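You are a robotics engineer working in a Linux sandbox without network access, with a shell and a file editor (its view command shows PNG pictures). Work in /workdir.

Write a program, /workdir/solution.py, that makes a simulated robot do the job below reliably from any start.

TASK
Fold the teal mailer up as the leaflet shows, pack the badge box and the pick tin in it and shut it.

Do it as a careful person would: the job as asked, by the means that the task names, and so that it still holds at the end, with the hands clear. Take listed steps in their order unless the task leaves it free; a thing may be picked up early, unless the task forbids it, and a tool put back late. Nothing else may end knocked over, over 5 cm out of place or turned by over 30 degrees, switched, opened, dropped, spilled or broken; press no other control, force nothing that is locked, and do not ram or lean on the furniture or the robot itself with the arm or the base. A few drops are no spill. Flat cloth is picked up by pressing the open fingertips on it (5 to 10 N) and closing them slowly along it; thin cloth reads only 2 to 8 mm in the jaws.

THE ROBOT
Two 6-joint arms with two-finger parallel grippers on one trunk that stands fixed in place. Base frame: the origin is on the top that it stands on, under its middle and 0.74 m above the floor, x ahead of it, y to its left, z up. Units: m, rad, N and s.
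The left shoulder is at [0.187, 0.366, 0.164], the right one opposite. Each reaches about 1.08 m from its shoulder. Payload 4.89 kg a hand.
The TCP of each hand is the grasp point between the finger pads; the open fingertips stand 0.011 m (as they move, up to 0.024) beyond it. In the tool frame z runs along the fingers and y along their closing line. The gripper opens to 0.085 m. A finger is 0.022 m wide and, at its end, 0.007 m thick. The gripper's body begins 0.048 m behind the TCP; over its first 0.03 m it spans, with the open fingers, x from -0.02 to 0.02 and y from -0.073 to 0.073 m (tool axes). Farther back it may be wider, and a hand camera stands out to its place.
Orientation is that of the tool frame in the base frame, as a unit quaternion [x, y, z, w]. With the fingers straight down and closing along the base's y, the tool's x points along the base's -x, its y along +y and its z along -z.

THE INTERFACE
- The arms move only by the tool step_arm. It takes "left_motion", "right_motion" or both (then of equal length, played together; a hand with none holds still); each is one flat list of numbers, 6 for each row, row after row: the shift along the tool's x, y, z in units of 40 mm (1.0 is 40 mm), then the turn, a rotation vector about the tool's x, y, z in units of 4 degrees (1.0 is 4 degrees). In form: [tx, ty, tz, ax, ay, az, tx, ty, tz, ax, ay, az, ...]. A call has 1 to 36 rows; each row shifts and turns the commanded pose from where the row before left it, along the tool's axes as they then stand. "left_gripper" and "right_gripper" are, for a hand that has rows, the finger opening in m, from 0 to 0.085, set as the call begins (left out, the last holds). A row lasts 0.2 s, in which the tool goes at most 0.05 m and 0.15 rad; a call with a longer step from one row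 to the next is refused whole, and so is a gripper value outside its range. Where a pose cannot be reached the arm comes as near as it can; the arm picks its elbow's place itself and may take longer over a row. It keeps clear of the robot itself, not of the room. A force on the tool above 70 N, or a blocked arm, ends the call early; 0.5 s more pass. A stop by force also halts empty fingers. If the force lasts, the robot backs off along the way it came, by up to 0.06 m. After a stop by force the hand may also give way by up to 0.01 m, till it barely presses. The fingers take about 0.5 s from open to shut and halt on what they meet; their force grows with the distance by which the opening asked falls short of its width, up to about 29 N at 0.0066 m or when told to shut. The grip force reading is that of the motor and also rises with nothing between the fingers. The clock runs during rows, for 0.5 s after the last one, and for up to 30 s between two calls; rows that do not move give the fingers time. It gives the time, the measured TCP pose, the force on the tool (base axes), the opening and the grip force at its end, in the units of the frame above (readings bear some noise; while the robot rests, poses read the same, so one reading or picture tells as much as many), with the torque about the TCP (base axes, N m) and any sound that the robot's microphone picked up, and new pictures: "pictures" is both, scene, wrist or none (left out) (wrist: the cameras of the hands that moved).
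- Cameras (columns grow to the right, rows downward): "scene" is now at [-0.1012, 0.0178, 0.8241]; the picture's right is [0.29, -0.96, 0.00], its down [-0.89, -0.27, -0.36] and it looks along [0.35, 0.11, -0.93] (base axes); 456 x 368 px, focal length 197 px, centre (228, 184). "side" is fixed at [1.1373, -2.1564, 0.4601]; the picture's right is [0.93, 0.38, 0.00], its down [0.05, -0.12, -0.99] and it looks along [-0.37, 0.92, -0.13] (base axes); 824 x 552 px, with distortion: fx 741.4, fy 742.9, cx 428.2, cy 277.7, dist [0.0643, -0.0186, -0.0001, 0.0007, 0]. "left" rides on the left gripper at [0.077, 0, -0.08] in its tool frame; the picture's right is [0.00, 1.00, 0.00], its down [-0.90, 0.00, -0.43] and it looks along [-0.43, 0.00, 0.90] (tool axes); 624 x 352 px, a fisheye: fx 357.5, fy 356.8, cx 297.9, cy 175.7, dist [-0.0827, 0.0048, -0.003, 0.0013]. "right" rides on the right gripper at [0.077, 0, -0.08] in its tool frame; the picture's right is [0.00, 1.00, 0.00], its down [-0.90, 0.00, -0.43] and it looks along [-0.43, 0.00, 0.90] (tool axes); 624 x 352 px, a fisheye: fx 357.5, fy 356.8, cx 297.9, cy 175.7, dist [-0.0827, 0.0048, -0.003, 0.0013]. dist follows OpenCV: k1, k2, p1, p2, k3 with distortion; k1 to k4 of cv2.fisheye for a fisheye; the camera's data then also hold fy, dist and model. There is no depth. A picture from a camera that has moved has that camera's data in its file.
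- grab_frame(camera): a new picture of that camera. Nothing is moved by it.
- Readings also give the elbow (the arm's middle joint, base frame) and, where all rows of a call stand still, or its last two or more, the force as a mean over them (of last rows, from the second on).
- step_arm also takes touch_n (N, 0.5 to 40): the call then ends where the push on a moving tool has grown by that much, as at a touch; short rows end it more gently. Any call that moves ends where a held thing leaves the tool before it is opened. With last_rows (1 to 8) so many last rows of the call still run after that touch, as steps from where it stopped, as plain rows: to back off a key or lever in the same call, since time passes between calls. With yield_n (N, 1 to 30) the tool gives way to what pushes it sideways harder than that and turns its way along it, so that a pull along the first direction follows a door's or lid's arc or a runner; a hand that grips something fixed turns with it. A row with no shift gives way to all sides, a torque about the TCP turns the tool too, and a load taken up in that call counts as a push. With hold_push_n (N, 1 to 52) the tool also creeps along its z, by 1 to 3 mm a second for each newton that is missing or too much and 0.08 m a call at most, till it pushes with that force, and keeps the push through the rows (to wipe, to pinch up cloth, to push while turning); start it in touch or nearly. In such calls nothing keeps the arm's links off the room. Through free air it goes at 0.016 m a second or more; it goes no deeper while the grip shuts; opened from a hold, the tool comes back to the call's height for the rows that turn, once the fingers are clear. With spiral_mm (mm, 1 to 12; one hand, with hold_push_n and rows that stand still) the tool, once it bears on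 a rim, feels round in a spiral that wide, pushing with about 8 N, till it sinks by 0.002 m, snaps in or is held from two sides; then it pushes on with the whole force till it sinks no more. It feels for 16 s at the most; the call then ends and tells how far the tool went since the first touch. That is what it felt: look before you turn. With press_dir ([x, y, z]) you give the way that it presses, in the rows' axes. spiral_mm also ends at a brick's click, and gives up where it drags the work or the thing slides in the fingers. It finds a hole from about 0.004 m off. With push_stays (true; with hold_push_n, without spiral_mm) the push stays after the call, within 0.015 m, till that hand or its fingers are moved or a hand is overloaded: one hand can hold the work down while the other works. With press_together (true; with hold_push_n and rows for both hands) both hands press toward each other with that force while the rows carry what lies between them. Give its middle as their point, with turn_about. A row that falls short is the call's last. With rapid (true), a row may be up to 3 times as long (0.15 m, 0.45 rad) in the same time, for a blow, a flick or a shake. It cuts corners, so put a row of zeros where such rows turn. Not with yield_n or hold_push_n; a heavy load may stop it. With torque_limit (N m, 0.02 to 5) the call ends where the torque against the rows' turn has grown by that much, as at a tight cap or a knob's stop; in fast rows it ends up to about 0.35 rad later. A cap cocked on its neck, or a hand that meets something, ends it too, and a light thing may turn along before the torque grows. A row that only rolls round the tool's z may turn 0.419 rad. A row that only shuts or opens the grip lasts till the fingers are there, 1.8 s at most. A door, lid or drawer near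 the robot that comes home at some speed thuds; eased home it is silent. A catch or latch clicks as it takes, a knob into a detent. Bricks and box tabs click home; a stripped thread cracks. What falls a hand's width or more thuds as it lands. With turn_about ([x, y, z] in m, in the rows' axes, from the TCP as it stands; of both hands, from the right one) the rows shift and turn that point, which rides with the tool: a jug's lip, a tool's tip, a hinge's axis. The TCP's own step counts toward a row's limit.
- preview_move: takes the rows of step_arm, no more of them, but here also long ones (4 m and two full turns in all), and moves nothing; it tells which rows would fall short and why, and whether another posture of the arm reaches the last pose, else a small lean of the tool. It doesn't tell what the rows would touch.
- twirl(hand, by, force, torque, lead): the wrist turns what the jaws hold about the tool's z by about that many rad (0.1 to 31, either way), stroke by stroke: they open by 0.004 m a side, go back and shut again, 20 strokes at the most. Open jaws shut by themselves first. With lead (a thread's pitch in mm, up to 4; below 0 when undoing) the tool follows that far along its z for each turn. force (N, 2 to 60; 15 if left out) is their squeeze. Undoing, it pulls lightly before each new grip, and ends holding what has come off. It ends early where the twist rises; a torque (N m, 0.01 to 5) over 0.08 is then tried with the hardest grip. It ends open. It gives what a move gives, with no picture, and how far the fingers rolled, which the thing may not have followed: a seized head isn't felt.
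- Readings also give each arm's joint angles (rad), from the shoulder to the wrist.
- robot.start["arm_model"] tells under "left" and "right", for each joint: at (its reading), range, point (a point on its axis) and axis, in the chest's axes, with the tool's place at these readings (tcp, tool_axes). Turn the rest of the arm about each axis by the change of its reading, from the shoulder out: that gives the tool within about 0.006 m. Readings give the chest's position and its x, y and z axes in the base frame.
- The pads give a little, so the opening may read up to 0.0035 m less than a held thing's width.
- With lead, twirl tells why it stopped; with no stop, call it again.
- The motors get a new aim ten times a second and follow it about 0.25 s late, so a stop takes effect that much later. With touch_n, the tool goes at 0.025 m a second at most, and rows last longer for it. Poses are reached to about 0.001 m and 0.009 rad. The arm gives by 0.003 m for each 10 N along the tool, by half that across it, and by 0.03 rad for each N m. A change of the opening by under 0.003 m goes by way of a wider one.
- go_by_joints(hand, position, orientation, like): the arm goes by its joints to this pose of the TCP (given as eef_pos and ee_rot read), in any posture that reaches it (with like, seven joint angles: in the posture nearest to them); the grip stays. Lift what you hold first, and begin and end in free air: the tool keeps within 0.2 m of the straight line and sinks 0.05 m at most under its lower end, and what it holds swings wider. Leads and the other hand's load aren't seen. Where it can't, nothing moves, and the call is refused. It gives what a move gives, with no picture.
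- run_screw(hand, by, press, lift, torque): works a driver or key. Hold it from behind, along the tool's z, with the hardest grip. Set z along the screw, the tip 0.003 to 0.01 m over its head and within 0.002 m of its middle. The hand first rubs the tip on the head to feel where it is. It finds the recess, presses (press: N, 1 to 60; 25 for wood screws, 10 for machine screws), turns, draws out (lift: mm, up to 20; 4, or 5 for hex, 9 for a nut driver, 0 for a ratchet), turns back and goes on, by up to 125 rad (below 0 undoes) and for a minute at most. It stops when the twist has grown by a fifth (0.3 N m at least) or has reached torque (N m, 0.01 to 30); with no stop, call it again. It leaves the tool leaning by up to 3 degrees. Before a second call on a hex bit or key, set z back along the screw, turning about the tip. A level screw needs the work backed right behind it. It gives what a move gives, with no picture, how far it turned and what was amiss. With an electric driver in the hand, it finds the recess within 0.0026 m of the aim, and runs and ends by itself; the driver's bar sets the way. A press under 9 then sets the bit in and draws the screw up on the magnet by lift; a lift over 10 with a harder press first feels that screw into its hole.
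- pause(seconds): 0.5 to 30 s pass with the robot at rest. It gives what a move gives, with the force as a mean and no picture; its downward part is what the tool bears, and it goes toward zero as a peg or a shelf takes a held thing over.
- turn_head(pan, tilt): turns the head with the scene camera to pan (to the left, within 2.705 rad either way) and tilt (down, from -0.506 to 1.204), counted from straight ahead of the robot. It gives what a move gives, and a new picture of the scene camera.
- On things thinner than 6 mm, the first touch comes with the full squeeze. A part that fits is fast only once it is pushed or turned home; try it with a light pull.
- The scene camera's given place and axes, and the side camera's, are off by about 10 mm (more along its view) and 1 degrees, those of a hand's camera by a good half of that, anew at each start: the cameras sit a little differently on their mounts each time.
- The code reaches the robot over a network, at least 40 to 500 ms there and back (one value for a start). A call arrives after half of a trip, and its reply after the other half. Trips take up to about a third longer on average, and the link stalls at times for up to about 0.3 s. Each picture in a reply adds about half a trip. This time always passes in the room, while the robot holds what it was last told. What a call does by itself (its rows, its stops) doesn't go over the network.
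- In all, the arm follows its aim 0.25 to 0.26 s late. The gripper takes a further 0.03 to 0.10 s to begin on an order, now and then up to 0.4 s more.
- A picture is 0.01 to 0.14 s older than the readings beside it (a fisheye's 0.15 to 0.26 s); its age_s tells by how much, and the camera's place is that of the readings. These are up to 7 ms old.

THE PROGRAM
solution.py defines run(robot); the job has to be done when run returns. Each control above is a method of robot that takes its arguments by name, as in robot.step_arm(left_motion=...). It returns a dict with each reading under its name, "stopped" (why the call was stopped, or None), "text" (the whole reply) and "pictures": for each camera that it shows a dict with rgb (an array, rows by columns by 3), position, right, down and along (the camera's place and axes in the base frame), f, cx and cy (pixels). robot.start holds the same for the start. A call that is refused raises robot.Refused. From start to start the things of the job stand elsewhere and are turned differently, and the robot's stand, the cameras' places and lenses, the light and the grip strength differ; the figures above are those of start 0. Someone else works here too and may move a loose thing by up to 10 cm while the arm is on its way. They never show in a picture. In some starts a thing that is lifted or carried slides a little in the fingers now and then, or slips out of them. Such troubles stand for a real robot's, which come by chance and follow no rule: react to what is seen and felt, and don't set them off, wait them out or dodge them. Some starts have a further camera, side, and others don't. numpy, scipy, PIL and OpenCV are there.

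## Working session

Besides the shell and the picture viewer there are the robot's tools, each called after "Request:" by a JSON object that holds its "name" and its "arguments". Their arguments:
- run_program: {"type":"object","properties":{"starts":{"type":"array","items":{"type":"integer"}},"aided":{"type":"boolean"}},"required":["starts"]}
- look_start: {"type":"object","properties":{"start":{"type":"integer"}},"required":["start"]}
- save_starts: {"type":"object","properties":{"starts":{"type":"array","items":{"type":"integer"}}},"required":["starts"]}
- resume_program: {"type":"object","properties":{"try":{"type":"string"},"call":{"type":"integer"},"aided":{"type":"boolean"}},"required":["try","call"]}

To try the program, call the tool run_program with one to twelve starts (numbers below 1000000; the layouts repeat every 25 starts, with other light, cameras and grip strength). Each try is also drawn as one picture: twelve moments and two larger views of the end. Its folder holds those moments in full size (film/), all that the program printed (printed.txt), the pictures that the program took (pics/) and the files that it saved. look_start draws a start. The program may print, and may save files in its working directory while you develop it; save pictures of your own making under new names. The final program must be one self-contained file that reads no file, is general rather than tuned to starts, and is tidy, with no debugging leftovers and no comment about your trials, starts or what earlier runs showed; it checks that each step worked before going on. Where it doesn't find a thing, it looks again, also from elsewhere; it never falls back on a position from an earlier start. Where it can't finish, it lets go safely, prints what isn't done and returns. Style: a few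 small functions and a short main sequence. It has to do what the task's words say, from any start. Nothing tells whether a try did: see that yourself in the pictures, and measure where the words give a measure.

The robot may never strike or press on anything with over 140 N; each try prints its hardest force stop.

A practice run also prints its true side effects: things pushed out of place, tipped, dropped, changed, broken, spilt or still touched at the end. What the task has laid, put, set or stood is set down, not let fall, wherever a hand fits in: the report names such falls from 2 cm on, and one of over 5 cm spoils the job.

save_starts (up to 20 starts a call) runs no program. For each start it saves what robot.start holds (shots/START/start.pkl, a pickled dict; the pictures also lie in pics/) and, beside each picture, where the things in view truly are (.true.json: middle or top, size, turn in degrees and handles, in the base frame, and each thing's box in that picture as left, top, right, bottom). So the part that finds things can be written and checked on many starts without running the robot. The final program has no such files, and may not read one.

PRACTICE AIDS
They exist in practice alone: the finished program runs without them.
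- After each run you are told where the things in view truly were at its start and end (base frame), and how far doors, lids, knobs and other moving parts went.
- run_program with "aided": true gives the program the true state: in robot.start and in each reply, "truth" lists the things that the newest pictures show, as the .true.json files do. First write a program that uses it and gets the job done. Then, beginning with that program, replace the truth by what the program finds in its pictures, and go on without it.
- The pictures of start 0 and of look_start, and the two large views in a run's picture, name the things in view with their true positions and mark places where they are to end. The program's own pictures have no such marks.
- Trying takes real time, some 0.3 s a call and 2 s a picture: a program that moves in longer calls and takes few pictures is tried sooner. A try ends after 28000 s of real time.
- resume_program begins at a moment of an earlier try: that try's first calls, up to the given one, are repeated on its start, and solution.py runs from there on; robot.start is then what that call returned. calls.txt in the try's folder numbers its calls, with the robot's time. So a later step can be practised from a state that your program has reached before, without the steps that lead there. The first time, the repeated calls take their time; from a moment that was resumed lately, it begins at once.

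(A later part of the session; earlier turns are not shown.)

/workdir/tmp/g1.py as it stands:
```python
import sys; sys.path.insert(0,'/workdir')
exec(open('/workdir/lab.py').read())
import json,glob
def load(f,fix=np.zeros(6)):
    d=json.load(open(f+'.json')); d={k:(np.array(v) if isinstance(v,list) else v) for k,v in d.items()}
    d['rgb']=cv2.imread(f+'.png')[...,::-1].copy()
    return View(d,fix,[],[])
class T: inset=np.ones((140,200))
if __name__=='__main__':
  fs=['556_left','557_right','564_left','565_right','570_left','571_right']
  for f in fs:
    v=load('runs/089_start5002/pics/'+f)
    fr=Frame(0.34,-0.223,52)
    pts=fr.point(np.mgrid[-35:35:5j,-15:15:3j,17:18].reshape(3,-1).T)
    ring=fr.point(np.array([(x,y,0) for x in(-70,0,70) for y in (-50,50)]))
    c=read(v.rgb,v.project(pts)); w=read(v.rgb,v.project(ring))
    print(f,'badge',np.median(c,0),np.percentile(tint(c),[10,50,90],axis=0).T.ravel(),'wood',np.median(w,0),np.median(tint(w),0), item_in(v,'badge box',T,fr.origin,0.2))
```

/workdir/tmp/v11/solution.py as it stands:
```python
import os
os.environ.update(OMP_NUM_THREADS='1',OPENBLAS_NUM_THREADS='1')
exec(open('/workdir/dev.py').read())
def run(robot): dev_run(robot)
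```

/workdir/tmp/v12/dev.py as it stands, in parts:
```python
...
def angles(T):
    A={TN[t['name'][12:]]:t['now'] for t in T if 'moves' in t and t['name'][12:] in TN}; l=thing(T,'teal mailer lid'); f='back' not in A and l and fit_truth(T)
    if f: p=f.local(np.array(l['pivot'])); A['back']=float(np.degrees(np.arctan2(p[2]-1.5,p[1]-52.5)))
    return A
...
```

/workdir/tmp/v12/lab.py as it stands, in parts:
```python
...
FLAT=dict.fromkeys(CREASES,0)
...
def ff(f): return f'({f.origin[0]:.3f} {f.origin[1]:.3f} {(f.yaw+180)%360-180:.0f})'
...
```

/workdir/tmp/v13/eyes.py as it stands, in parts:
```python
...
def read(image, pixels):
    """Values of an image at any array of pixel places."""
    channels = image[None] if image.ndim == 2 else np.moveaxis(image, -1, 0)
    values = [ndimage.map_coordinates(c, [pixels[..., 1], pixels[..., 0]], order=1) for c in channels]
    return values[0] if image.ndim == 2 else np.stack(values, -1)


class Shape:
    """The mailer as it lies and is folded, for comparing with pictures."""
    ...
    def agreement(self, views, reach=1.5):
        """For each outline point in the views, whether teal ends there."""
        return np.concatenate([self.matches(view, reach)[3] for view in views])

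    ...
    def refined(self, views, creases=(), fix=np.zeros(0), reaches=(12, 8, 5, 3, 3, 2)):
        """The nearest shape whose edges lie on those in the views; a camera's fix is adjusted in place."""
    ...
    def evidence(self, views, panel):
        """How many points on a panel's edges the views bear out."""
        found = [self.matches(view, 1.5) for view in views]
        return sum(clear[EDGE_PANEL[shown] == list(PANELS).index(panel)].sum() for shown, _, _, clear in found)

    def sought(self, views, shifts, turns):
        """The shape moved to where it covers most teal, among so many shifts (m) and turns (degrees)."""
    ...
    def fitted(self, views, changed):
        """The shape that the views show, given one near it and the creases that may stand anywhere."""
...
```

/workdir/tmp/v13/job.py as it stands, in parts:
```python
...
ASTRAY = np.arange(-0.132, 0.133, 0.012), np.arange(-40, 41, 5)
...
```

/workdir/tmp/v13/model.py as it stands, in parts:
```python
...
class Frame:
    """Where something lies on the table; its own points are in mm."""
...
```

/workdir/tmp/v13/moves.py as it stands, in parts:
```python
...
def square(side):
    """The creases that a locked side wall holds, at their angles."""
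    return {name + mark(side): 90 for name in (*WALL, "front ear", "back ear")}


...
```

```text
The mailer is folded, packed and shut.

start 6003: the program ran to its end; ended at 1464 s after 672 calls; force stops 0; side effects: none; picture: runs/091_start6003/film.png
truly, at the start (base frame, m): teal mailer middle [0.221, 0.157, 0.002], turned 71.0 degrees; badge box middle [0.151, -0.234, 0.009], turned -153.0 degrees; teal mailer inside top [0.217, 0.158, 0.003], turned 71.0 degrees; pick tin middle [0.21, 0.399, 0.008], turned -170.0 degrees; teal mailer front wall middle [0.298, 0.131, 0.002], turned to 0.0 degrees (shut 90.0, open 0.0); teal mailer left front ear middle [0.264, 0.034, 0.002], turned to -0.0 degrees (shut 90.0, open 0.0); teal mailer right front ear middle [0.331, 0.228, 0.002], turned to -0.0 degrees (shut 90.0, open 0.0)
truly, at the end (base frame, m): teal mailer middle [0.221, 0.0, 0.002], turned 113.0 degrees; badge box middle [0.151, -0.234, 0.009], turned -153.0 degrees; teal mailer inside top [0.218, -0.002, 0.003], turned 113.0 degrees; pick tin middle [0.21, 0.399, 0.008], turned -170.0 degrees; teal mailer tuck flap middle [0.173, -0.021, 0.187], turned to 11.1 degrees (shut 90.0, open 0.0); teal mailer left inner wall middle [0.276, -0.13, 0.077], turned to 2.7 degrees (shut 90.0, open 0.0); teal mailer left lid wing middle [0.216, -0.097, 0.112], turned to 47.1 degrees (shut 90.0, open 0.0); teal mailer right lid wing middle [0.132, 0.063, 0.112], turned to 0.1 degrees (shut 90.0, open 0.0); teal mailer right wall top middle [0.19, 0.074, 0.06], turned to 92.5 degrees (shut 90.0, open 0.0); teal mailer left wall top middle [0.269, -0.114, 0.05], turned to 4.8 degrees (shut 90.0, open 0.0); teal mailer left front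 ear middle [0.282, -0.062, 0.031], turned to 88.6 degrees (shut 90.0, open 0.0); teal mailer lid middle [0.168, -0.023, 0.111], turned to 5.1 degrees (shut 90.0, open 0.0); teal mailer right front ear middle [0.219, 0.086, 0.031], turned to 89.4 degrees (shut 90.0, open 0.0); teal mailer right outer wall middle [0.189, 0.077, 0.031], turned to 89.5 degrees (shut 90.0, open 0.0); teal mailer right inner wall middle [0.191, 0.07, 0.031], turned to 86.8 degrees (shut 90.0, open 0.0); teal mailer left outer wall middle [0.261, -0.094, 0.024], turned to 50.3 degrees (shut 90.0, open 0.0)
truly, parts that move: teal mailer front wall turns from 90 (shut) to 0 (open) degrees: 0 at the start, 0 to 148.8 on the way, 86 at the end; teal mailer left front ear turns from 90 (shut) to 0 (open) degrees: -0 at the start, -28 to 164 on the way, 88.6 at the end; teal mailer right front ear turns from 90 (shut) to 0 (open) degrees: -0 at the start, -28 to 161.1 on the way, 89.4 at the end; teal mailer right outer wall turns from 90 (shut) to 0 (open) degrees: -0 at the start, -0.2 to 90.5 on the way, 89.5 at the end; teal mailer right wall top turns from 90 (shut) to 0 (open) degrees: 0 at the start, 0 to 94.3 on the way, 92.5 at the end; teal mailer right inner wall turns from 90 (shut) to 0 (open) degrees: 0 at the start, 0 to 111.5 on the way, 86.8 at the end; teal mailer right back ear turns from 90 (shut) to 0 (open) degrees: 0 at the start, -27.6 to 162.7 on the way, 89.4 at the end; teal mailer back wall turns from 90 (shut) to 0 (open) degrees: -0 at the start, -0.2 to 148.1 on the way, 84.9 at the end
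Step: slide
Step: tuck
Step: back
Step: front
Step: back ear-
Step: slide
Step: back ear+
Step: front ear+
Step: front ear-
Step: wall+
Step: wall+
Step: wall-
Breaking off: the right hand stopped: stopped in row 3 (right hand): the force on the tool changed by as much as was asked; the commanded pose now lies on the row's line, as far along as the tool got
Step: wall-
Breaking off: the right hand stopped: stopped in row 3 (right hand): the force on the tool changed by as much as was asked; the commanded pose now lies on the row's line, as far along as the tool got
Step: slide
Breaking off: the mailer has been moved
Step: wall-
Breaking off: the right hand stopped: stopped in row 3 (right hand): the force on the tool changed by as much as was asked; the commanded pose now lies on the row's line, as far along as the tool got
Step: wall-
Breaking off: the right hand stopped: stopped in row 3 (right hand): the force on the tool changed by as much as was asked; the commanded pose now lies on the row's line, as far along as the tool got
Step: slide
Step: wall-
Breaking off: the right hand stopped: stopped in row 3 (right hand): the force on the tool changed by as much as was asked; the commanded pose now lies on the row's line, as far along as the tool got
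Step: wall-
Breaking off: the right hand stopped: stopped in row 3 (right hand): the force on the tool changed by as much as was asked; the commanded pose now lies on the row's line, as far along as the tool got
Step: slide
Step: wall-
Breaking off: the right hand stopped: stopped in row 3 (right hand): the force on the tool changed by as much as was asked; the commanded pose now lies on the row's line, as far along as the tool got
Step: wall-
Breaking off: the right hand stopped: stopped in row 4 (right hand): the force on the tool changed by as much as was asked; the commanded pose now lies on the row's line, as far along as the tool got
Step: slide
Breaking off: the step 'wall-' does not succeed
Not done: wall- and what follows.

start 6004: the program ran to its end; ended at 1071 s after 555 calls; force stops 0; side effects: none; picture: runs/091_start6004/film.png
truly, at the start (base frame, m): teal mailer middle [0.301, 0.001, 0.002], turned 112.0 degrees; badge box middle [0.221, -0.269, 0.009], turned -117.0 degrees; teal mailer inside top [0.297, 0.0, 0.003], turned 112.0 degrees; pick tin middle [0.378, 0.355, 0.008], turned -39.0 degrees; teal mailer left inner wall middle [0.369, -0.163, 0.002], turned to 0.0 degrees (shut 90.0, open 0.0); teal mailer left front ear middle [0.415, -0.063, 0.002], turned to -0.0 degrees (shut 90.0, open 0.0); teal mailer left wall top middle [0.357, -0.133, 0.002], turned to 0.0 degrees (shut 90.0, open 0.0); teal mailer right front ear middle [0.336, 0.127, 0.002], turned to -0.0 degrees (shut 90.0, open 0.0); teal mailer left outer wall middle [0.344, -0.103, 0.002], turned to -0.0 degrees (shut 90.0, open 0.0)
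truly, at the end (base frame, m): teal mailer middle [0.365, -0.023, 0.002], turned 81.0 degrees; badge box middle [0.372, -0.022, 0.012], turned -100.0 degrees; teal mailer inside top [0.361, -0.022, 0.003], turned 81.0 degrees; pick tin middle [0.371, -0.024, 0.028], turned -100.0 degrees; teal mailer left wall top middle [0.351, -0.102, 0.06], turned to 92.1 degrees (shut 90.0, open 0.0); teal mailer right wall top middle [0.378, 0.056, 0.06], turned to 92.1 degrees (shut 90.0, open 0.0); teal mailer left front ear middle [0.383, -0.107, 0.032], turned to 89.4 degrees (shut 90.0, open 0.0); teal mailer right front ear middle [0.41, 0.051, 0.032], turned to 89.4 degrees (shut 90.0, open 0.0); teal mailer left lid wing middle [0.352, -0.092, 0.037], turned to 94.2 degrees (shut 90.0, open 0.0); teal mailer left outer wall middle [0.351, -0.105, 0.031], turned to 89.5 degrees (shut 90.0, open 0.0); teal mailer right lid wing middle [0.375, 0.046, 0.037], turned to 94.9 degrees (shut 90.0, open 0.0); teal mailer left inner wall middle [0.352, -0.098, 0.031], turned to 87.2 degrees (shut 90.0, open 0.0); teal mailer right outer wall middle [0.378, 0.059, 0.031], turned to 89.5 degrees (shut 90.0, open 0.0); teal mailer lid middle [0.364, -0.023, 0.058], turned to 91.3 degrees (shut 90.0, open 0.0); teal mailer right inner wall middle [0.377, 0.052, 0.031], turned to 87.2 degrees (shut 90.0, open 0.0); teal mailer front wall middle [0.419, -0.032, 0.031], turned to 84.6 degrees (shut 90.0, open 0.0)
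truly, parts that move: teal mailer left inner wall turns from 90 (shut) to 0 (open) degrees: 0 at the start, 0 to 99.7 on the way, 87.2 at the end; teal mailer left front ear turns from 90 (shut) to 0 (open) degrees: -0 at the start, -20.5 to 159.4 on the way, 89.4 at the end; teal mailer left wall top turns from 90 (shut) to 0 (open) degrees: 0 at the start, -0.1 to 93.3 on the way, 92.1 at the end; teal mailer right front ear turns from 90 (shut) to 0 (open) degrees: -0 at the start, -20.7 to 165.4 on the way, 89.4 at the end; teal mailer left outer wall turns from 90 (shut) to 0 (open) degrees: -0 at the start, -0 to 90.4 on the way, 89.5 at the end; teal mailer left back ear turns from 90 (shut) to 0 (open) degrees: 0 at the start, -28.5 to 154.6 on the way, 89.4 at the end; teal mailer left lid wing turns from 90 (shut) to 0 (open) degrees: 0 at the start, 0 to 161.8 on the way, 94.2 at the end; teal mailer back wall turns from 90 (shut) to 0 (open) degrees: -0 at the start, -0.2 to 148.6 on the way, 91.3 at the end
Step: tuck
Step: back
Step: front
Step: back ear-
Step: front ear-
Step: slide
Step: back ear+
Step: front ear+
Step: wall+
Step: wall-
Step: pack
Step: pack
Step: wing+
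Step: wing-
Step: bend
Step: shut
The mailer is folded, packed and shut.

start 6006: the program ran to its end; ended at 1423 s after 656 calls; force stops 0; side effects: none; picture: runs/091_start6006/film.png
truly, at the start (base frame, m): teal mailer middle [0.266, 0.124, 0.002], turned 79.0 degrees; badge box middle [0.267, -0.244, 0.009], turned -136.0 degrees; teal mailer inside top [0.262, 0.124, 0.003], turned 79.0 degrees; pick tin middle [0.204, 0.389, 0.008], turned -61.0 degrees; teal mailer front wall middle [0.347, 0.109, 0.002], turned to 0.0 degrees (shut 90.0, open 0.0); teal mailer left front ear middle [0.326, 0.008, 0.002], turned to -0.0 degrees (shut 90.0, open 0.0); teal mailer right front ear middle [0.365, 0.21, 0.002], turned to -0.0 degrees (shut 90.0, open 0.0); teal mailer left outer wall middle [0.245, 0.013, 0.002], turned to -0.0 degrees (shut 90.0, open 0.0); teal mailer left wall top middle [0.239, -0.02, 0.002], turned to 0.0 degrees (shut 90.0, open 0.0); teal mailer left inner wall middle [0.233, -0.051, 0.002], turned to 0.0 degrees (shut 90.0, open 0.0); teal mailer right outer wall middle [0.287, 0.235, 0.002], turned to -0.0 degrees (shut 90.0, open 0.0); teal mailer right wall top middle [0.294, 0.267, 0.002], turned to 0.0 degrees (shut 90.0, open 0.0); teal mailer left back ear middle [0.168, 0.038, 0.002], turned to 0.0 degrees (shut 90.0, open 0.0); teal mailer back wall middle [0.186, 0.139, 0.002], turned to -0.0 degrees (shut 90.0, open 0.0); teal mailer right inner wall middle [0.3, 0.299, 0.002], turned to 0.0 degrees (shut 90.0, open 0.0); teal mailer right back ear middle [0.206, 0.24, 0.002], turned to 0.0 degrees (shut 90.0, open 0.0)
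truly, at the end (base frame, m): teal mailer middle [0.301, 0.133, 0.002], turned 67.0 degrees; badge box middle [0.31, 0.131, 0.012], turned -113.0 degrees; teal mailer inside top [0.298, 0.134, 0.003], turned 67.0 degrees; pick tin middle [0.309, 0.131, 0.028], turned -113.0 degrees; teal mailer left wall top middle [0.271, 0.059, 0.06], turned to 92.9 degrees (shut 90.0, open 0.0); teal mailer right wall top middle [0.332, 0.207, 0.06], turned to 94.5 degrees (shut 90.0, open 0.0); teal mailer left front ear middle [0.3, 0.047, 0.031], turned to 89.4 degrees (shut 90.0, open 0.0); teal mailer right front ear middle [0.361, 0.195, 0.031], turned to 89.4 degrees (shut 90.0, open 0.0); teal mailer left lid wing middle [0.272, 0.069, 0.037], turned to 95.7 degrees (shut 90.0, open 0.0); teal mailer left outer wall middle [0.269, 0.056, 0.031], turned to 89.5 degrees (shut 90.0, open 0.0); teal mailer left inner wall middle [0.272, 0.062, 0.031], turned to 86.4 degrees (shut 90.0, open 0.0); teal mailer right lid wing middle [0.325, 0.198, 0.037], turned to 98.2 degrees (shut 90.0, open 0.0); teal mailer right outer wall middle [0.334, 0.21, 0.031], turned to 89.5 degrees (shut 90.0, open 0.0); teal mailer right inner wall middle [0.331, 0.203, 0.031], turned to 84.7 degrees (shut 90.0, open 0.0); teal mailer front wall middle [0.352, 0.112, 0.031], turned to 86.2 degrees (shut 90.0, open 0.0); teal mailer lid middle [0.299, 0.134, 0.058], turned to 93.4 degrees (shut 90.0, open 0.0)
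truly, parts that move: teal mailer front wall turns from 90 (shut) to 0 (open) degrees: 0 at the start, 0 to 148.8 on the way, 86.2 at the end; teal mailer left front ear turns from 90 (shut) to 0 (open) degrees: -0 at the start, -28.1 to 164.7 on the way, 89.4 at the end; teal mailer right front ear turns from 90 (shut) to 0 (open) degrees: -0 at the start, -28.1 to 165 on the way, 89.4 at the end; teal mailer left outer wall turns from 90 (shut) to 0 (open) degrees: -0 at the start, -1.1 to 90.5 on the way, 89.5 at the end; teal mailer left wall top turns from 90 (shut) to 0 (open) degrees: 0 at the start, -1.7 to 98.7 on the way, 92.9 at the end; teal mailer left inner wall turns from 90 (shut) to 0 (open) degrees: 0 at the start, 0 to 109.6 on the way, 86.4 at the end; teal mailer right outer wall turns from 90 (shut) to 0 (open) degrees: -0 at the start, -0.2 to 90.3 on the way, 89.5 at the end; teal mailer right wall top turns from 90 (shut) to 0 (open) degrees: 0 at the start, 0 to 97.5 on the way, 94.5 at the end
Step: tuck
Step: back
Step: front
Step: slide
Step: back ear+
Step: front ear+
Step: back ear-
Step: front ear-
Step: wall+
Step: wall+
Step: wall-
Step: wall-
Step: pack
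Step: pack
Step: pack
Step: wing+
Step: wing-
Step: bend
Step: shut
The mailer is folded, packed and shut.

start 6008: the program ran to its end; ended at 1244 s after 593 calls; force stops 0; side effects: none; picture: runs/091_start6008/film.png
truly, at the start (base frame, m): teal mailer middle [0.282, 0.072, 0.002], turned 101.0 degrees; badge box middle [0.181, -0.293, 0.009], turned 105.0 degrees; teal mailer inside top [0.278, 0.071, 0.003], turned 101.0 degrees; pick tin middle [0.253, 0.346, 0.008], turned 60.0 degrees; teal mailer left front ear middle [0.381, -0.013, 0.002], turned to -0.0 degrees (shut 90.0, open 0.0); teal mailer left inner wall middle [0.317, -0.102, 0.002], turned to 0.0 degrees (shut 90.0, open 0.0); teal mailer left wall top middle [0.311, -0.071, 0.002], turned to 0.0 degrees (shut 90.0, open 0.0); teal mailer left outer wall middle [0.304, -0.039, 0.002], turned to -0.0 degrees (shut 90.0, open 0.0); teal mailer front wall middle [0.362, 0.088, 0.002], turned to 0.0 degrees (shut 90.0, open 0.0); teal mailer right front ear middle [0.34, 0.189, 0.002], turned to -0.0 degrees (shut 90.0, open 0.0); teal mailer left back ear middle [0.223, -0.045, 0.002], turned to 0.0 degrees (shut 90.0, open 0.0)
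truly, at the end (base frame, m): teal mailer middle [0.33, 0.142, 0.002], turned 79.0 degrees; badge box middle [0.336, 0.142, 0.012], turned 78.0 degrees; teal mailer inside top [0.326, 0.142, 0.003], turned 79.0 degrees; pick tin middle [0.334, 0.139, 0.028], turned 78.0 degrees; teal mailer right wall top middle [0.345, 0.22, 0.061], turned to 86.0 degrees (shut 90.0, open 0.0); teal mailer left wall top middle [0.314, 0.063, 0.06], turned to 91.3 degrees (shut 90.0, open 0.0); teal mailer right front ear middle [0.376, 0.214, 0.031], turned to 89.4 degrees (shut 90.0, open 0.0); teal mailer left front ear middle [0.345, 0.057, 0.031], turned to 89.4 degrees (shut 90.0, open 0.0); teal mailer right lid wing middle [0.339, 0.21, 0.037], turned to 97.4 degrees (shut 90.0, open 0.0); teal mailer right outer wall middle [0.346, 0.224, 0.031], turned to 89.5 degrees (shut 90.0, open 0.0); teal mailer left lid wing middle [0.312, 0.073, 0.037], turned to 94.2 degrees (shut 90.0, open 0.0); teal mailer left outer wall middle [0.313, 0.06, 0.031], turned to 89.5 degrees (shut 90.0, open 0.0); teal mailer right inner wall middle [0.344, 0.217, 0.032], turned to 93.3 degrees (shut 90.0, open 0.0); teal mailer left inner wall middle [0.315, 0.067, 0.031], turned to 88.0 degrees (shut 90.0, open 0.0); teal mailer front wall middle [0.383, 0.131, 0.031], turned to 85.4 degrees (shut 90.0, open 0.0); teal mailer lid middle [0.326, 0.142, 0.058], turned to 94.4 degrees (shut 90.0, open 0.0)
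truly, parts that move: teal mailer left front ear turns from 90 (shut) to 0 (open) degrees: -0 at the start, -27.9 to 161.8 on the way, 89.4 at the end; teal mailer left inner wall turns from 90 (shut) to 0 (open) degrees: 0 at the start, 0 to 109.9 on the way, 88 at the end; teal mailer left wall top turns from 90 (shut) to 0 (open) degrees: 0 at the start, 0 to 92.2 on the way, 91.3 at the end; teal mailer left outer wall turns from 90 (shut) to 0 (open) degrees: -0 at the start, -0 to 90.5 on the way, 89.5 at the end; teal mailer front wall turns from 90 (shut) to 0 (open) degrees: 0 at the start, 0 to 148.7 on the way, 85.4 at the end; teal mailer right front ear turns from 90 (shut) to 0 (open) degrees: -0 at the start, -27.9 to 160.3 on the way, 89.4 at the end; teal mailer left back ear turns from 90 (shut) to 0 (open) degrees: 0 at the start, -27.7 to 166.5 on the way, 89.4 at the end; teal mailer right outer wall turns from 90 (shut) to 0 (open) degrees: -0 at the start, -0.2 to 90.6 on the way, 89.5 at the end
Step: slide
Step: tuck
Step: back
Step: front
Step: back ear+
Step: front ear+
Step: slide
Step: back ear-
Step: front ear-
Step: wall+
Step: wall-
Breaking off: the right hand slid off
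Step: front ear-
Step: wall-
Step: pack
Step: pack
Step: wing+
Step: wing-
Step: bend
Step: shut
The mailer is folded, packed and shut.

start 6013: the program ran to its end; ended at 1361 s after 655 calls; force stops 0; side effects: none; picture: runs/091_start6013/film.png
truly, at the start (base frame, m): teal mailer middle [0.24, -0.003, 0.002], turned 72.0 degrees; badge box middle [0.128, -0.264, 0.009], turned -136.0 degrees; teal mailer inside top [0.236, -0.001, 0.003], turned 72.0 degrees; pick tin middle [0.158, 0.272, 0.008], turned 39.0 degrees; teal mailer right inner wall middle [0.295, 0.167, 0.002], turned to 0.0 degrees (shut 90.0, open 0.0); teal mailer right front ear middle [0.349, 0.071, 0.002], turned to -0.0 degrees (shut 90.0, open 0.0); teal mailer right wall top middle [0.285, 0.136, 0.002], turned to 0.0 degrees (shut 90.0, open 0.0); teal mailer right outer wall middle [0.275, 0.105, 0.002], turned to -0.0 degrees (shut 90.0, open 0.0); teal mailer right back ear middle [0.195, 0.12, 0.002], turned to 0.0 degrees (shut 90.0, open 0.0); teal mailer front wall middle [0.318, -0.028, 0.002], turned to 0.0 degrees (shut 90.0, open 0.0)
truly, at the end (base frame, m): teal mailer middle [0.282, 0.012, 0.002], turned 90.0 degrees; badge box middle [0.29, 0.016, 0.012], turned -90.0 degrees; teal mailer inside top [0.278, 0.012, 0.003], turned 90.0 degrees; pick tin middle [0.289, 0.011, 0.028], turned 90.0 degrees; teal mailer right wall top middle [0.282, 0.092, 0.06], turned to 93.5 degrees (shut 90.0, open 0.0); teal mailer left wall top middle [0.283, -0.069, 0.06], turned to 94.4 degrees (shut 90.0, open 0.0); teal mailer right front ear middle [0.313, 0.092, 0.031], turned to 89.4 degrees (shut 90.0, open 0.0); teal mailer left front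 ear middle [0.314, -0.068, 0.031], turned to 89.4 degrees (shut 90.0, open 0.0); teal mailer right lid wing middle [0.281, 0.081, 0.037], turned to 97.5 degrees (shut 90.0, open 0.0); teal mailer left lid wing middle [0.282, -0.059, 0.037], turned to 94.3 degrees (shut 90.0, open 0.0); teal mailer right outer wall middle [0.282, 0.095, 0.031], turned to 89.5 degrees (shut 90.0, open 0.0); teal mailer left outer wall middle [0.283, -0.072, 0.031], turned to 89.5 degrees (shut 90.0, open 0.0); teal mailer right inner wall middle [0.282, 0.088, 0.031], turned to 85.8 degrees (shut 90.0, open 0.0); teal mailer lid middle [0.282, 0.012, 0.058], turned to 91.3 degrees (shut 90.0, open 0.0); teal mailer left inner wall middle [0.283, -0.065, 0.031], turned to 84.9 degrees (shut 90.0, open 0.0); teal mailer front wall middle [0.337, 0.012, 0.031], turned to 85.7 degrees (shut 90.0, open 0.0)
truly, parts that move: teal mailer right inner wall turns from 90 (shut) to 0 (open) degrees: 0 at the start, 0 to 109.3 on the way, 85.8 at the end; teal mailer right front ear turns from 90 (shut) to 0 (open) degrees: -0 at the start, -26.8 to 170.7 on the way, 89.4 at the end; teal mailer right wall top turns from 90 (shut) to 0 (open) degrees: 0 at the start, -0.2 to 95 on the way, 93.5 at the end; teal mailer right outer wall turns from 90 (shut) to 0 (open) degrees: -0 at the start, -0.2 to 90.4 on the way, 89.5 at the end; teal mailer right back ear turns from 90 (shut) to 0 (open) degrees: 0 at the start, -27.6 to 153.5 on the way, 89.5 at the end; teal mailer front wall turns from 90 (shut) to 0 (open) degrees: 0 at the start, -0.3 to 148 on the way, 85.7 at the end; teal mailer back wall turns from 90 (shut) to 0 (open) degrees: -0 at the start, -0.2 to 148.1 on the way, 91.3 at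 the end; teal mailer left front ear turns from 90 (shut) to 0 (open) degrees: -0 at the start, -26.8 to 166.8 on the way, 89.4 at the end
Step: slide
Step: tuck
Step: back
Step: front
Step: back ear+
Step: front ear+
Step: slide
Step: back ear-
Step: front ear-
Step: wall-
Step: wall-
Step: slide
Step: wall+
Step: wall+
Step: pack
Step: pack
Step: wing+
Step: wing-
Step: bend
Step: shut
The mailer is folded, packed and shut.

start 6016: the program ran to its end; ended at 1478 s after 699 calls; force stops 0; side effects: none; picture: runs/091_start6016/film.png
truly, at the start (base frame, m): teal mailer middle [0.255, -0.002, 0.002], turned 92.0 degrees; badge box middle [0.157, -0.269, 0.009], turned -92.0 degrees; teal mailer inside top [0.251, -0.002, 0.003], turned 92.0 degrees; pick tin middle [0.263, 0.46, 0.008], turned 27.0 degrees; teal mailer left front ear middle [0.34, -0.102, 0.002], turned to -0.0 degrees (shut 90.0, open 0.0); teal mailer front wall middle [0.337, 0.001, 0.002], turned to 0.0 degrees (shut 90.0, open 0.0); teal mailer left outer wall middle [0.26, -0.115, 0.002], turned to -0.0 degrees (shut 90.0, open 0.0); teal mailer left wall top middle [0.261, -0.148, 0.002], turned to 0.0 degrees (shut 90.0, open 0.0); teal mailer left inner wall middle [0.263, -0.18, 0.002], turned to 0.0 degrees (shut 90.0, open 0.0); teal mailer right front ear middle [0.331, 0.104, 0.002], turned to -0.0 degrees (shut 90.0, open 0.0)
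truly, at the end (base frame, m): teal mailer middle [0.326, 0.11, 0.002], turned 96.0 degrees; badge box middle [0.335, 0.114, 0.012], turned -84.0 degrees; teal mailer inside top [0.322, 0.11, 0.003], turned 96.0 degrees; pick tin middle [0.334, 0.113, 0.028], turned -84.0 degrees; teal mailer right wall top middle [0.318, 0.19, 0.06], turned to 93.1 degrees (shut 90.0, open 0.0); teal mailer left wall top middle [0.334, 0.03, 0.06], turned to 92.5 degrees (shut 90.0, open 0.0); teal mailer right front ear middle [0.349, 0.193, 0.031], turned to 89.4 degrees (shut 90.0, open 0.0); teal mailer left front ear middle [0.365, 0.034, 0.031], turned to 89.4 degrees (shut 90.0, open 0.0); teal mailer right lid wing middle [0.318, 0.178, 0.037], turned to 101.4 degrees (shut 90.0, open 0.0); teal mailer left lid wing middle [0.332, 0.041, 0.037], turned to 96.2 degrees (shut 90.0, open 0.0); teal mailer right outer wall middle [0.318, 0.193, 0.031], turned to 89.5 degrees (shut 90.0, open 0.0); teal mailer left outer wall middle [0.334, 0.027, 0.031], turned to 89.5 degrees (shut 90.0, open 0.0); teal mailer right inner wall middle [0.318, 0.186, 0.031], turned to 86.2 degrees (shut 90.0, open 0.0); teal mailer left inner wall middle [0.334, 0.034, 0.031], turned to 86.8 degrees (shut 90.0, open 0.0); teal mailer lid middle [0.326, 0.11, 0.058], turned to 91.3 degrees (shut 90.0, open 0.0); teal mailer front wall middle [0.38, 0.116, 0.031], turned to 86.3 degrees (shut 90.0, open 0.0)
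truly, parts that move: teal mailer left front ear turns from 90 (shut) to 0 (open) degrees: -0 at the start, -28.3 to 162.9 on the way, 89.4 at the end; teal mailer front wall turns from 90 (shut) to 0 (open) degrees: 0 at the start, 0 to 148.9 on the way, 86.3 at the end; teal mailer left outer wall turns from 90 (shut) to 0 (open) degrees: -0 at the start, -1.7 to 90.4 on the way, 89.5 at the end; teal mailer left wall top turns from 90 (shut) to 0 (open) degrees: 0 at the start, -1.8 to 94.2 on the way, 92.5 at the end; teal mailer left inner wall turns from 90 (shut) to 0 (open) degrees: 0 at the start, -0.3 to 109.1 on the way, 86.8 at the end; teal mailer right front ear turns from 90 (shut) to 0 (open) degrees: -0 at the start, -28.3 to 171.3 on the way, 89.4 at the end; teal mailer right outer wall turns from 90 (shut) to 0 (open) degrees: -0 at the start, -0.2 to 90.4 on the way, 89.5 at the end; teal mailer right wall top turns from 90 (shut) to 0 (open) degrees: 0 at the start, 0 to 94.3 on the way, 93.1 at the end
Step: slide
Step: tuck
Step: back
Step: front
Step: back ear+
Step: front ear+
Step: slide
Step: back ear-
Step: front ear-
Step: wall+
Step: wall+
Step: wall+
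Step: wall-
Step: pack
Step: pack
Step: pack
Breaking off: the arms did not get to their places
Step: pack
Step: wing+
Step: wing-
Step: bend
Step: shut
The mailer is folded, packed and shut.

start 6017: the program ran to its end; ended at 1252 s after 640 calls; force stops 1, the hardest at 70 N; side effects: none; picture: runs/091_start6017/film.png
truly, at the start (base frame, m): teal mailer middle [0.173, -0.079, 0.002], turned 118.0 degrees; badge box middle [0.2, -0.362, 0.009], turned 32.0 degrees; teal mailer inside top [0.17, -0.081, 0.003], turned 118.0 degrees; pick tin middle [0.117, 0.282, 0.008], turned -173.0 degrees; teal mailer left front ear middle [0.292, -0.133, 0.002], turned to -0.0 degrees (shut 90.0, open 0.0); teal mailer front wall middle [0.246, -0.041, 0.002], turned to 0.0 degrees (shut 90.0, open 0.0)
truly, at the end (base frame, m): teal mailer middle [0.23, -0.031, 0.002], turned 101.0 degrees; badge box middle [0.236, -0.026, 0.012], turned -79.0 degrees; pick tin middle [0.237, -0.029, 0.028], turned -79.0 degrees; teal mailer left wall top middle [0.245, -0.109, 0.06], turned to 92.9 degrees (shut 90.0, open 0.0); teal mailer right wall top middle [0.214, 0.048, 0.06], turned to 93.3 degrees (shut 90.0, open 0.0); teal mailer left front ear middle [0.276, -0.103, 0.031], turned to 89.4 degrees (shut 90.0, open 0.0); teal mailer right front ear middle [0.246, 0.054, 0.031], turned to 89.4 degrees (shut 90.0, open 0.0); teal mailer left lid wing middle [0.242, -0.099, 0.037], turned to 95.5 degrees (shut 90.0, open 0.0); teal mailer left outer wall middle [0.246, -0.113, 0.031], turned to 89.5 degrees (shut 90.0, open 0.0); teal mailer right lid wing middle [0.216, 0.036, 0.037], turned to 102.0 degrees (shut 90.0, open 0.0);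 teal mailer left inner wall middle [0.244, -0.106, 0.031], turned to 86.4 degrees (shut 90.0, open 0.0); teal mailer right outer wall middle [0.214, 0.051, 0.031], turned to 89.5 degrees (shut 90.0, open 0.0); teal mailer lid middle [0.229, -0.031, 0.058], turned to 91.3 degrees (shut 90.0, open 0.0); teal mailer right inner wall middle [0.215, 0.044, 0.031], turned to 86.0 degrees (shut 90.0, open 0.0); teal mailer front wall middle [0.283, -0.02, 0.031], turned to 85.8 degrees (shut 90.0, open 0.0); teal mailer tuck flap middle [0.279, -0.021, 0.03], turned to 88.2 degrees (shut 90.0, open 0.0)
truly, parts that move: teal mailer left front ear turns from 90 (shut) to 0 (open) degrees: -0 at the start, -27.9 to 162.9 on the way, 89.4 at the end; teal mailer front wall turns from 90 (shut) to 0 (open) degrees: 0 at the start, 0 to 149 on the way, 85.8 at the end; teal mailer left back ear turns from 90 (shut) to 0 (open) degrees: 0 at the start, -28 to 155 on the way, 89.4 at the end; teal mailer left lid wing turns from 90 (shut) to 0 (open) degrees: 0 at the start, 0 to 160.9 on the way, 95.5 at the end; teal mailer left outer wall turns from 90 (shut) to 0 (open) degrees: -0 at the start, -1.2 to 90 on the way, 89.5 at the end; teal mailer back wall turns from 90 (shut) to 0 (open) degrees: -0 at the start, -0.2 to 148.6 on the way, 91.3 at the end; teal mailer left wall top turns from 90 (shut) to 0 (open) degrees: 0 at the start, 0 to 94.6 on the way, 92.9 at the end; teal mailer lid turns from 90 (shut) to 0 (open) degrees: -0 at the start, -6.2 to 91.3 on the way, 91.3 at the end
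Step: slide
Step: tuck
Step: back
Step: front
Step: back ear-
Breaking off: the right hand stopped: stopped in row 21 (left hand): the force on the tool passed its limit at 70 N (the readings are from after the stop); the commanded pose is now the measured one
Step: front ear-
Step: slide
Step: back ear+
Step: front ear+
Step: wall+
Step: slide
Step: wall-
Step: pack
Step: pack
Step: pack
Step: pack
Step: wing+
Step: wing-
Step: bend
Step: shut
The mailer is folded, packed and shut.

start 6021: the program ran to its end; ended at 1155 s after 573 calls; force stops 0; side effects: none; picture: runs/091_start6021/film.png
truly, at the start (base frame, m): teal mailer middle [0.263, 0.097, 0.002], turned 81.0 degrees; badge box middle [0.156, -0.273, 0.009], turned -163.0 degrees; teal mailer inside top [0.259, 0.097, 0.003], turned 81.0 degrees; pick tin middle [0.289, 0.423, 0.008], turned 90.0 degrees; teal mailer left front ear middle [0.327, -0.017, 0.002], turned to -0.0 degrees (shut 90.0, open 0.0); teal mailer front wall middle [0.344, 0.084, 0.002], turned to 0.0 degrees (shut 90.0, open 0.0); teal mailer left outer wall middle [0.246, -0.015, 0.002], turned to -0.0 degrees (shut 90.0, open 0.0); teal mailer left wall top middle [0.241, -0.047, 0.002], turned to 0.0 degrees (shut 90.0, open 0.0); teal mailer left inner wall middle [0.236, -0.079, 0.002], turned to 0.0 degrees (shut 90.0, open 0.0); teal mailer right front ear middle [0.358, 0.186, 0.002], turned to -0.0 degrees (shut 90.0, open 0.0)
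truly, at the end (base frame, m): teal mailer middle [0.3, 0.135, 0.002], turned 62.0 degrees; badge box middle [0.304, 0.134, 0.012], turned -119.0 degrees; teal mailer inside top [0.296, 0.137, 0.003], turned 62.0 degrees; pick tin middle [0.306, 0.132, 0.028], turned -118.0 degrees; teal mailer right wall top middle [0.337, 0.206, 0.06], turned to 93.7 degrees (shut 90.0, open 0.0); teal mailer left wall top middle [0.262, 0.064, 0.06], turned to 93.0 degrees (shut 90.0, open 0.0); teal mailer right front ear middle [0.364, 0.192, 0.031], turned to 89.4 degrees (shut 90.0, open 0.0); teal mailer left front ear middle [0.29, 0.05, 0.031], turned to 89.4 degrees (shut 90.0, open 0.0); teal mailer right outer wall middle [0.339, 0.209, 0.031], turned to 89.5 degrees (shut 90.0, open 0.0); teal mailer right lid wing middle [0.328, 0.198, 0.037], turned to 97.7 degrees (shut 90.0, open 0.0); teal mailer right inner wall middle [0.335, 0.203, 0.031], turned to 85.6 degrees (shut 90.0, open 0.0); teal mailer left outer wall middle [0.261, 0.061, 0.031], turned to 89.5 degrees (shut 90.0, open 0.0); teal mailer left lid wing middle [0.264, 0.076, 0.037], turned to 99.0 degrees (shut 90.0, open 0.0); teal mailer front wall middle [0.348, 0.11, 0.031], turned to 87.0 degrees (shut 90.0, open 0.0); teal mailer left inner wall middle [0.264, 0.067, 0.031], turned to 86.3 degrees (shut 90.0, open 0.0); teal mailer lid middle [0.297, 0.137, 0.058], turned to 94.3 degrees (shut 90.0, open 0.0)
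truly, parts that move: teal mailer left front ear turns from 90 (shut) to 0 (open) degrees: -0 at the start, -28.4 to 165.7 on the way, 89.4 at the end; teal mailer front wall turns from 90 (shut) to 0 (open) degrees: 0 at the start, 0 to 148.8 on the way, 87 at the end; teal mailer left outer wall turns from 90 (shut) to 0 (open) degrees: -0 at the start, -0.1 to 90.4 on the way, 89.5 at the end; teal mailer left wall top turns from 90 (shut) to 0 (open) degrees: 0 at the start, -1.9 to 94.5 on the way, 93 at the end; teal mailer left inner wall turns from 90 (shut) to 0 (open) degrees: 0 at the start, 0 to 108.3 on the way, 86.3 at the end; teal mailer right front ear turns from 90 (shut) to 0 (open) degrees: -0 at the start, -28.4 to 163.6 on the way, 89.4 at the end; teal mailer right outer wall turns from 90 (shut) to 0 (open) degrees: -0 at the start, -0.2 to 90.4 on the way, 89.5 at the end; teal mailer right wall top turns from 90 (shut) to 0 (open) degrees: 0 at the start, 0 to 94.3 on the way, 93.7 at the end
Step: tuck
Breaking off: the left hand stopped: stopped in row 7 (left hand): the force on the tool changed by as much as was asked; the commanded pose now lies on the row's line, as far along as the tool got
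Step: tuck
Step: back
Step: front
Step: slide
Step: back ear+
Step: front ear+
Step: back ear-
Step: front ear-
Step: wall+
Step: wall-
Step: pack
Step: pack
Step: wing+
Step: wing-
Step: bend
Step: shut
The mailer is folded, packed and shut.

start 6023: the program ran to its end; ended at 1428 s after 651 calls; force stops 0; side effects: none; picture: runs/091_start6023/film.png
truly, at the start (base frame, m): teal mailer middle [0.24, 0.068, 0.002], turned 68.0 degrees; badge box middle [0.103, -0.245, 0.009], turned 69.0 degrees; teal mailer inside top [0.236, 0.069, 0.003], turned 68.0 degrees; pick tin middle [0.203, 0.373, 0.008], turned 104.0 degrees; teal mailer front wall middle [0.316, 0.038, 0.002], turned to 0.0 degrees (shut 90.0, open 0.0); teal mailer left front ear middle [0.276, -0.058, 0.002], turned to -0.0 degrees (shut 90.0, open 0.0); teal mailer right front ear middle [0.353, 0.133, 0.002], turned to -0.0 degrees (shut 90.0, open 0.0)
truly, at the end (base frame, m): teal mailer middle [0.278, 0.078, 0.002], turned 86.0 degrees; badge box middle [0.286, 0.078, 0.012], turned 86.0 degrees; teal mailer inside top [0.274, 0.078, 0.003], turned 86.0 degrees; pick tin middle [0.284, 0.079, 0.028], turned 86.0 degrees; teal mailer right wall top middle [0.283, 0.158, 0.061], turned to 89.6 degrees (shut 90.0, open 0.0); teal mailer left wall top middle [0.273, -0.002, 0.06], turned to 93.0 degrees (shut 90.0, open 0.0); teal mailer right front ear middle [0.315, 0.156, 0.031], turned to 89.4 degrees (shut 90.0, open 0.0); teal mailer left front ear middle [0.305, -0.004, 0.031], turned to 89.4 degrees (shut 90.0, open 0.0); teal mailer right lid wing middle [0.282, 0.145, 0.037], turned to 102.6 degrees (shut 90.0, open 0.0); teal mailer right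 outer wall middle [0.283, 0.161, 0.031], turned to 89.5 degrees (shut 90.0, open 0.0); teal mailer left lid wing middle [0.273, 0.008, 0.037], turned to 96.3 degrees (shut 90.0, open 0.0); teal mailer right inner wall middle [0.283, 0.154, 0.032], turned to 89.7 degrees (shut 90.0, open 0.0); teal mailer left outer wall middle [0.273, -0.006, 0.031], turned to 89.5 degrees (shut 90.0, open 0.0); teal mailer lid middle [0.278, 0.078, 0.058], turned to 91.3 degrees (shut 90.0, open 0.0); teal mailer left inner wall middle [0.273, 0.001, 0.031], turned to 86.3 degrees (shut 90.0, open 0.0); teal mailer front wall middle [0.333, 0.074, 0.031], turned to 85.9 degrees (shut 90.0, open 0.0)
truly, parts that move: teal mailer front wall turns from 90 (shut) to 0 (open) degrees: 0 at the start, -0.1 to 149 on the way, 85.9 at the end; teal mailer left front ear turns from 90 (shut) to 0 (open) degrees: -0 at the start, -28.7 to 160.8 on the way, 89.4 at the end; teal mailer right front ear turns from 90 (shut) to 0 (open) degrees: -0 at the start, -28.7 to 162.2 on the way, 89.4 at the end; teal mailer right wall top turns from 90 (shut) to 0 (open) degrees: 0 at the start, -0.1 to 90.9 on the way, 89.6 at the end; teal mailer right outer wall turns from 90 (shut) to 0 (open) degrees: -0 at the start, -0.2 to 90.4 on the way, 89.5 at the end; teal mailer right inner wall turns from 90 (shut) to 0 (open) degrees: 0 at the start, 0 to 109.9 on the way, 89.7 at the end; teal mailer right back ear turns from 90 (shut) to 0 (open) degrees: 0 at the start, -28.8 to 155.6 on the way, 89.5 at the end; teal mailer back wall turns from 90 (shut) to 0 (open) degrees: -0 at the start, -0.2 to 148.8 on the way, 91.3 at the end
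Step: slide
Step: tuck
Step: back
Step: front
Step: back ear+
Step: front ear+
Step: slide
Step: back ear-
Step: front ear-
Step: wall-
Step: slide
Step: wall+
Step: pack
Step: pack
Step: pack
Step: wing+
Step: wing-
Step: bend
Step: shut
The mailer is folded, packed and shut.
```

```bash
cd /workdir; cmp solution.py tmp/final_091.py && echo same; ls runs/091_start6003/pics/*.png | sed 's/.*\///; s/.png//' | tail -62 | tr '\n' ' '; ls runs/091_start6003/film
```

```text
same
298_left 299_right 303_left 304_right 312_right 313_left 328_left 329_right 334_left 335_right 342_left 343_right 400_left 401_right 409_left 410_right 436_left 438_right 445_right 446_left 472_left 473_right 480_right 481_left 498_left 499_right 507_left 515_left 516_right 523_right 524_left 541_left 542_right 551_right 552_left 568_left 569_right 577_left 587_left 588_right 594_right 595_left 613_left 614_right 621_right 622_left 639_left 640_right 648_left 658_left 659_right 664_right 665_left 682_left 683_right 690_right 691_left 708_left 709_right 717_left 727_left 728_right 00_0s.png
01_48s.png
02_98s.png
03_158s.png
04_230s.png
05_326s.png
06_484s.png
07_670s.png
08_919s.png
09_1076s.png
10_1276s.png
11_1464s.png
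```

```bash
cd /workdir; python - <<'E'
import cv2,numpy as np
fs=['400_left','401_right','436_left','438_right','472_left','473_right','498_left','499_right','727_left']
ims=[]
for f in fs:
    im=cv2.imread(f'runs/091_start6003/pics/{f}.png')[:, 100:520].copy(); cv2.putText(im,f,(5,20),0,0.6,(0,0,255),2); ims.append(im)
cv2.imwrite('tmp/m.png',np.vstack([np.hstack(ims[i:i+3]) for i in range(0,9,3)]))
E
sed -n 385,428p runs/091_start6003/calls.txt | awk '{printf "%s:%s%s ",$1,$2,substr($4,1,1)}'
```

```text
385:864.9s 386:866.3s 387:868.7s 388:870.3s 389:871.5p 390:871.8g 391:872.2g 392:876.0s 393:878.3s 394:879.3s 395:880.2s 396:881.2s 397:882.5p 398:882.8g 399:883.2g 400:885.8s 401:886.8s 402:887.8s 403:889.5s 404:891.1s 405:892.1s 406:893.2s 407:895.5s 408:897.3s 409:902.1s 410:903.7s 411:905.1s 412:906.1s 413:907.1s 414:910.1s 415:913.7s 416:916.0s 417:917.5s 418:919.5s 419:921.9s 420:923.5s 421:925.8s 422:927.3s 423:928.6p 424:928.9g 425:929.3g 426:936.0s 427:938.6s 428:939.6s 
```

View /workdir/tmp/m.png

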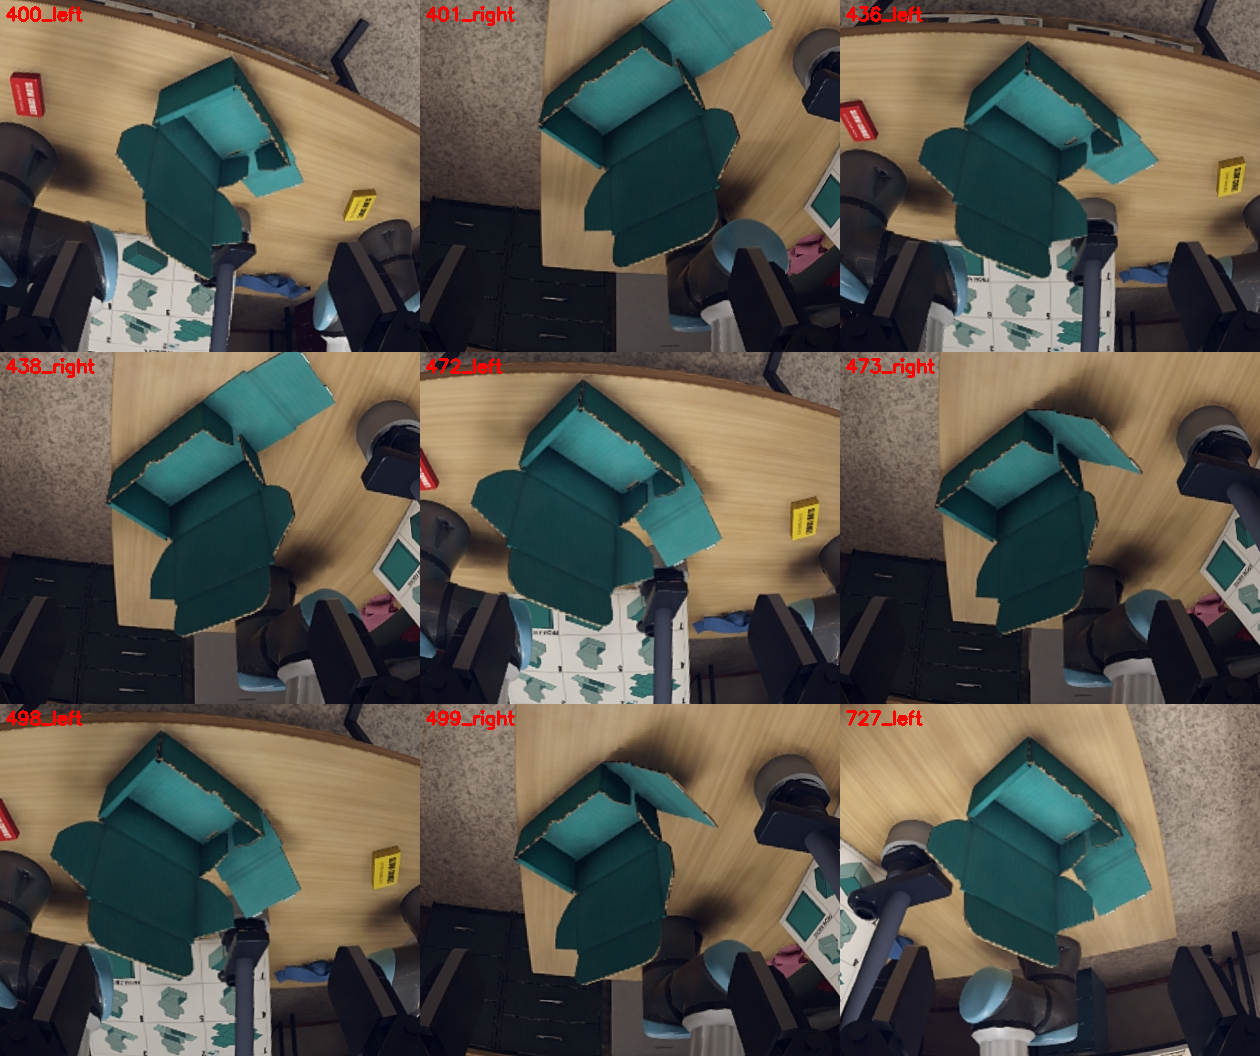

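```bash
cd /workdir; export OMP_NUM_THREADS=1 OPENBLAS_NUM_THREADS=1; python - <<'E'
import glob,re
for f in sorted(glob.glob('/workdir/runs/08[4-8]_*/printed.txt')):
    steps={l.split()[0]:l for l in open(f).read().split('\n') if re.match(r'\d+ ',l)}
    try: L=open(f.replace('printed','log')).read().split('=== call ')[1:]
    except OSError: continue
    out=[];last=None
    for b in L:
        n=b.split()[0]; st=steps.get(n,'? ? ?').split()[1:3]
        if st[0][0]=='w' and st[0][1] in '+-': break
        t=re.findall(r'fit [\d.]+s true(.*)',b); w=re.findall(r'w[+-]=-?\d+',t[-1]) if t else []
        pk=re.findall(r'w[+-]=(-?\d+)',b)
        if w and w!=last: out.append(f"{st[0]}:{st[1]} {' '.join(w)}"); last=w
    if out: print(f[14:27],'; '.join(out))
E
cat > tmp/g7.py <<'E'
exec(open('/workdir/tmp/g1.py').read().split("if __name__")[0])
P='runs/091_start6003/pics/'; fs=sorted(f[:-4] for f in glob.glob(P+'*.png')); fix=np.zeros(12)
L=lambda f: load(f,fix.reshape(2,6)[int('right' in f)])
cal=[L(f) for f in fs[14:22]]
sh=Shape(Frame(0.221,0.157,71),FLAT).refined(cal).refined(cal,fix=fix); print([round(float(sh.agreement([v]).mean()),2) for v in cal])
print(' '.join(f[len(P):][:5] for f in fs[22:64]))
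pairs=[(a,b) for a,b in zip(fs,fs[1:]) if int(b[len(P):][:3])-int(a[len(P):][:3])<=2 and a[-4:]=='left' and b[-5:]=='right' and 200<int(a[len(P):][:3])<475]
A=FLAT|{'front':87,'back':84,'lid':0,'tuck':12}|{w+' ear'+m:-11 for w in('front','back') for m in'+-'}
s=Shape(Frame(0.281,0.150,76),A)
for a,b in pairs[:3]+pairs[-3:]:
    n=int(a[len(P):][:3]); V=[L(a),L(b)]
    if n>390: s=Shape(s.frame,s.angles|square(1)|{'back ear-':88,'front ear-':88})
    cr=['back ear-','wing-']+['outer-']*(n>450)
    s=s.sought(V,*ASTRAY).fitted(V,cr); s=s.fitted(V,cr)
    print(n,ff(s.frame),round(float(s.agreement(V).mean()),2),{k:round(s.angles[k]) for k in cr+['back','lid']},round(float(s.evidence(V,'wing-'))),flush=True)
E
timeout 70 python tmp/g7.py
```

```text
084_start1400 eB+:l23 w+=55; wall+:l16 w+=19
085_start3009 B:r13 w+=-13
086_start3110 B:r11 w+=-17; wall+:l16 w+=-19
[0.9, 0.83, 0.98, 0.98, 0.96, 0.86, 0.91, 0.99]
075_r 087_l 088_r 097_l 098_r 129_l 130_r 137_l 138_r 166_l 167_r 176_r 177_l 206_l 207_r 216_r 217_l 233_l 234_r 241_l 251_l 252_r 258_l 259_r 273_l 274_r 283_l 284_r 298_l 299_r 303_l 304_r 312_r 313_l 328_l 329_r 334_l 335_r 342_l 343_r 400_l 401_r
206 (0.282 0.150 77) 0.98 {'back ear-': -13, 'wing-': -1, 'back': 87, 'lid': 0} 44
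233 (0.287 0.155 81) 0.94 {'back ear-': 84, 'wing-': 31, 'back': 71, 'lid': 0} 42
251 (0.259 0.118 52) 0.97 {'back ear-': 85, 'wing-': 31, 'back': 73, 'lid': 0} 42
409 (0.261 0.115 52) 0.84 {'back ear-': 85, 'wing-': 31, 'back': 84, 'lid': 0} 7
436 (0.260 0.116 52) 0.97 {'back ear-': 80, 'wing-': 28, 'back': 86, 'lid': 0} 41
472 (0.259 0.119 52) 0.96 {'back ear-': 84, 'wing-': 40, 'outer-': 47, 'back': 86, 'lid': 0} 39
```

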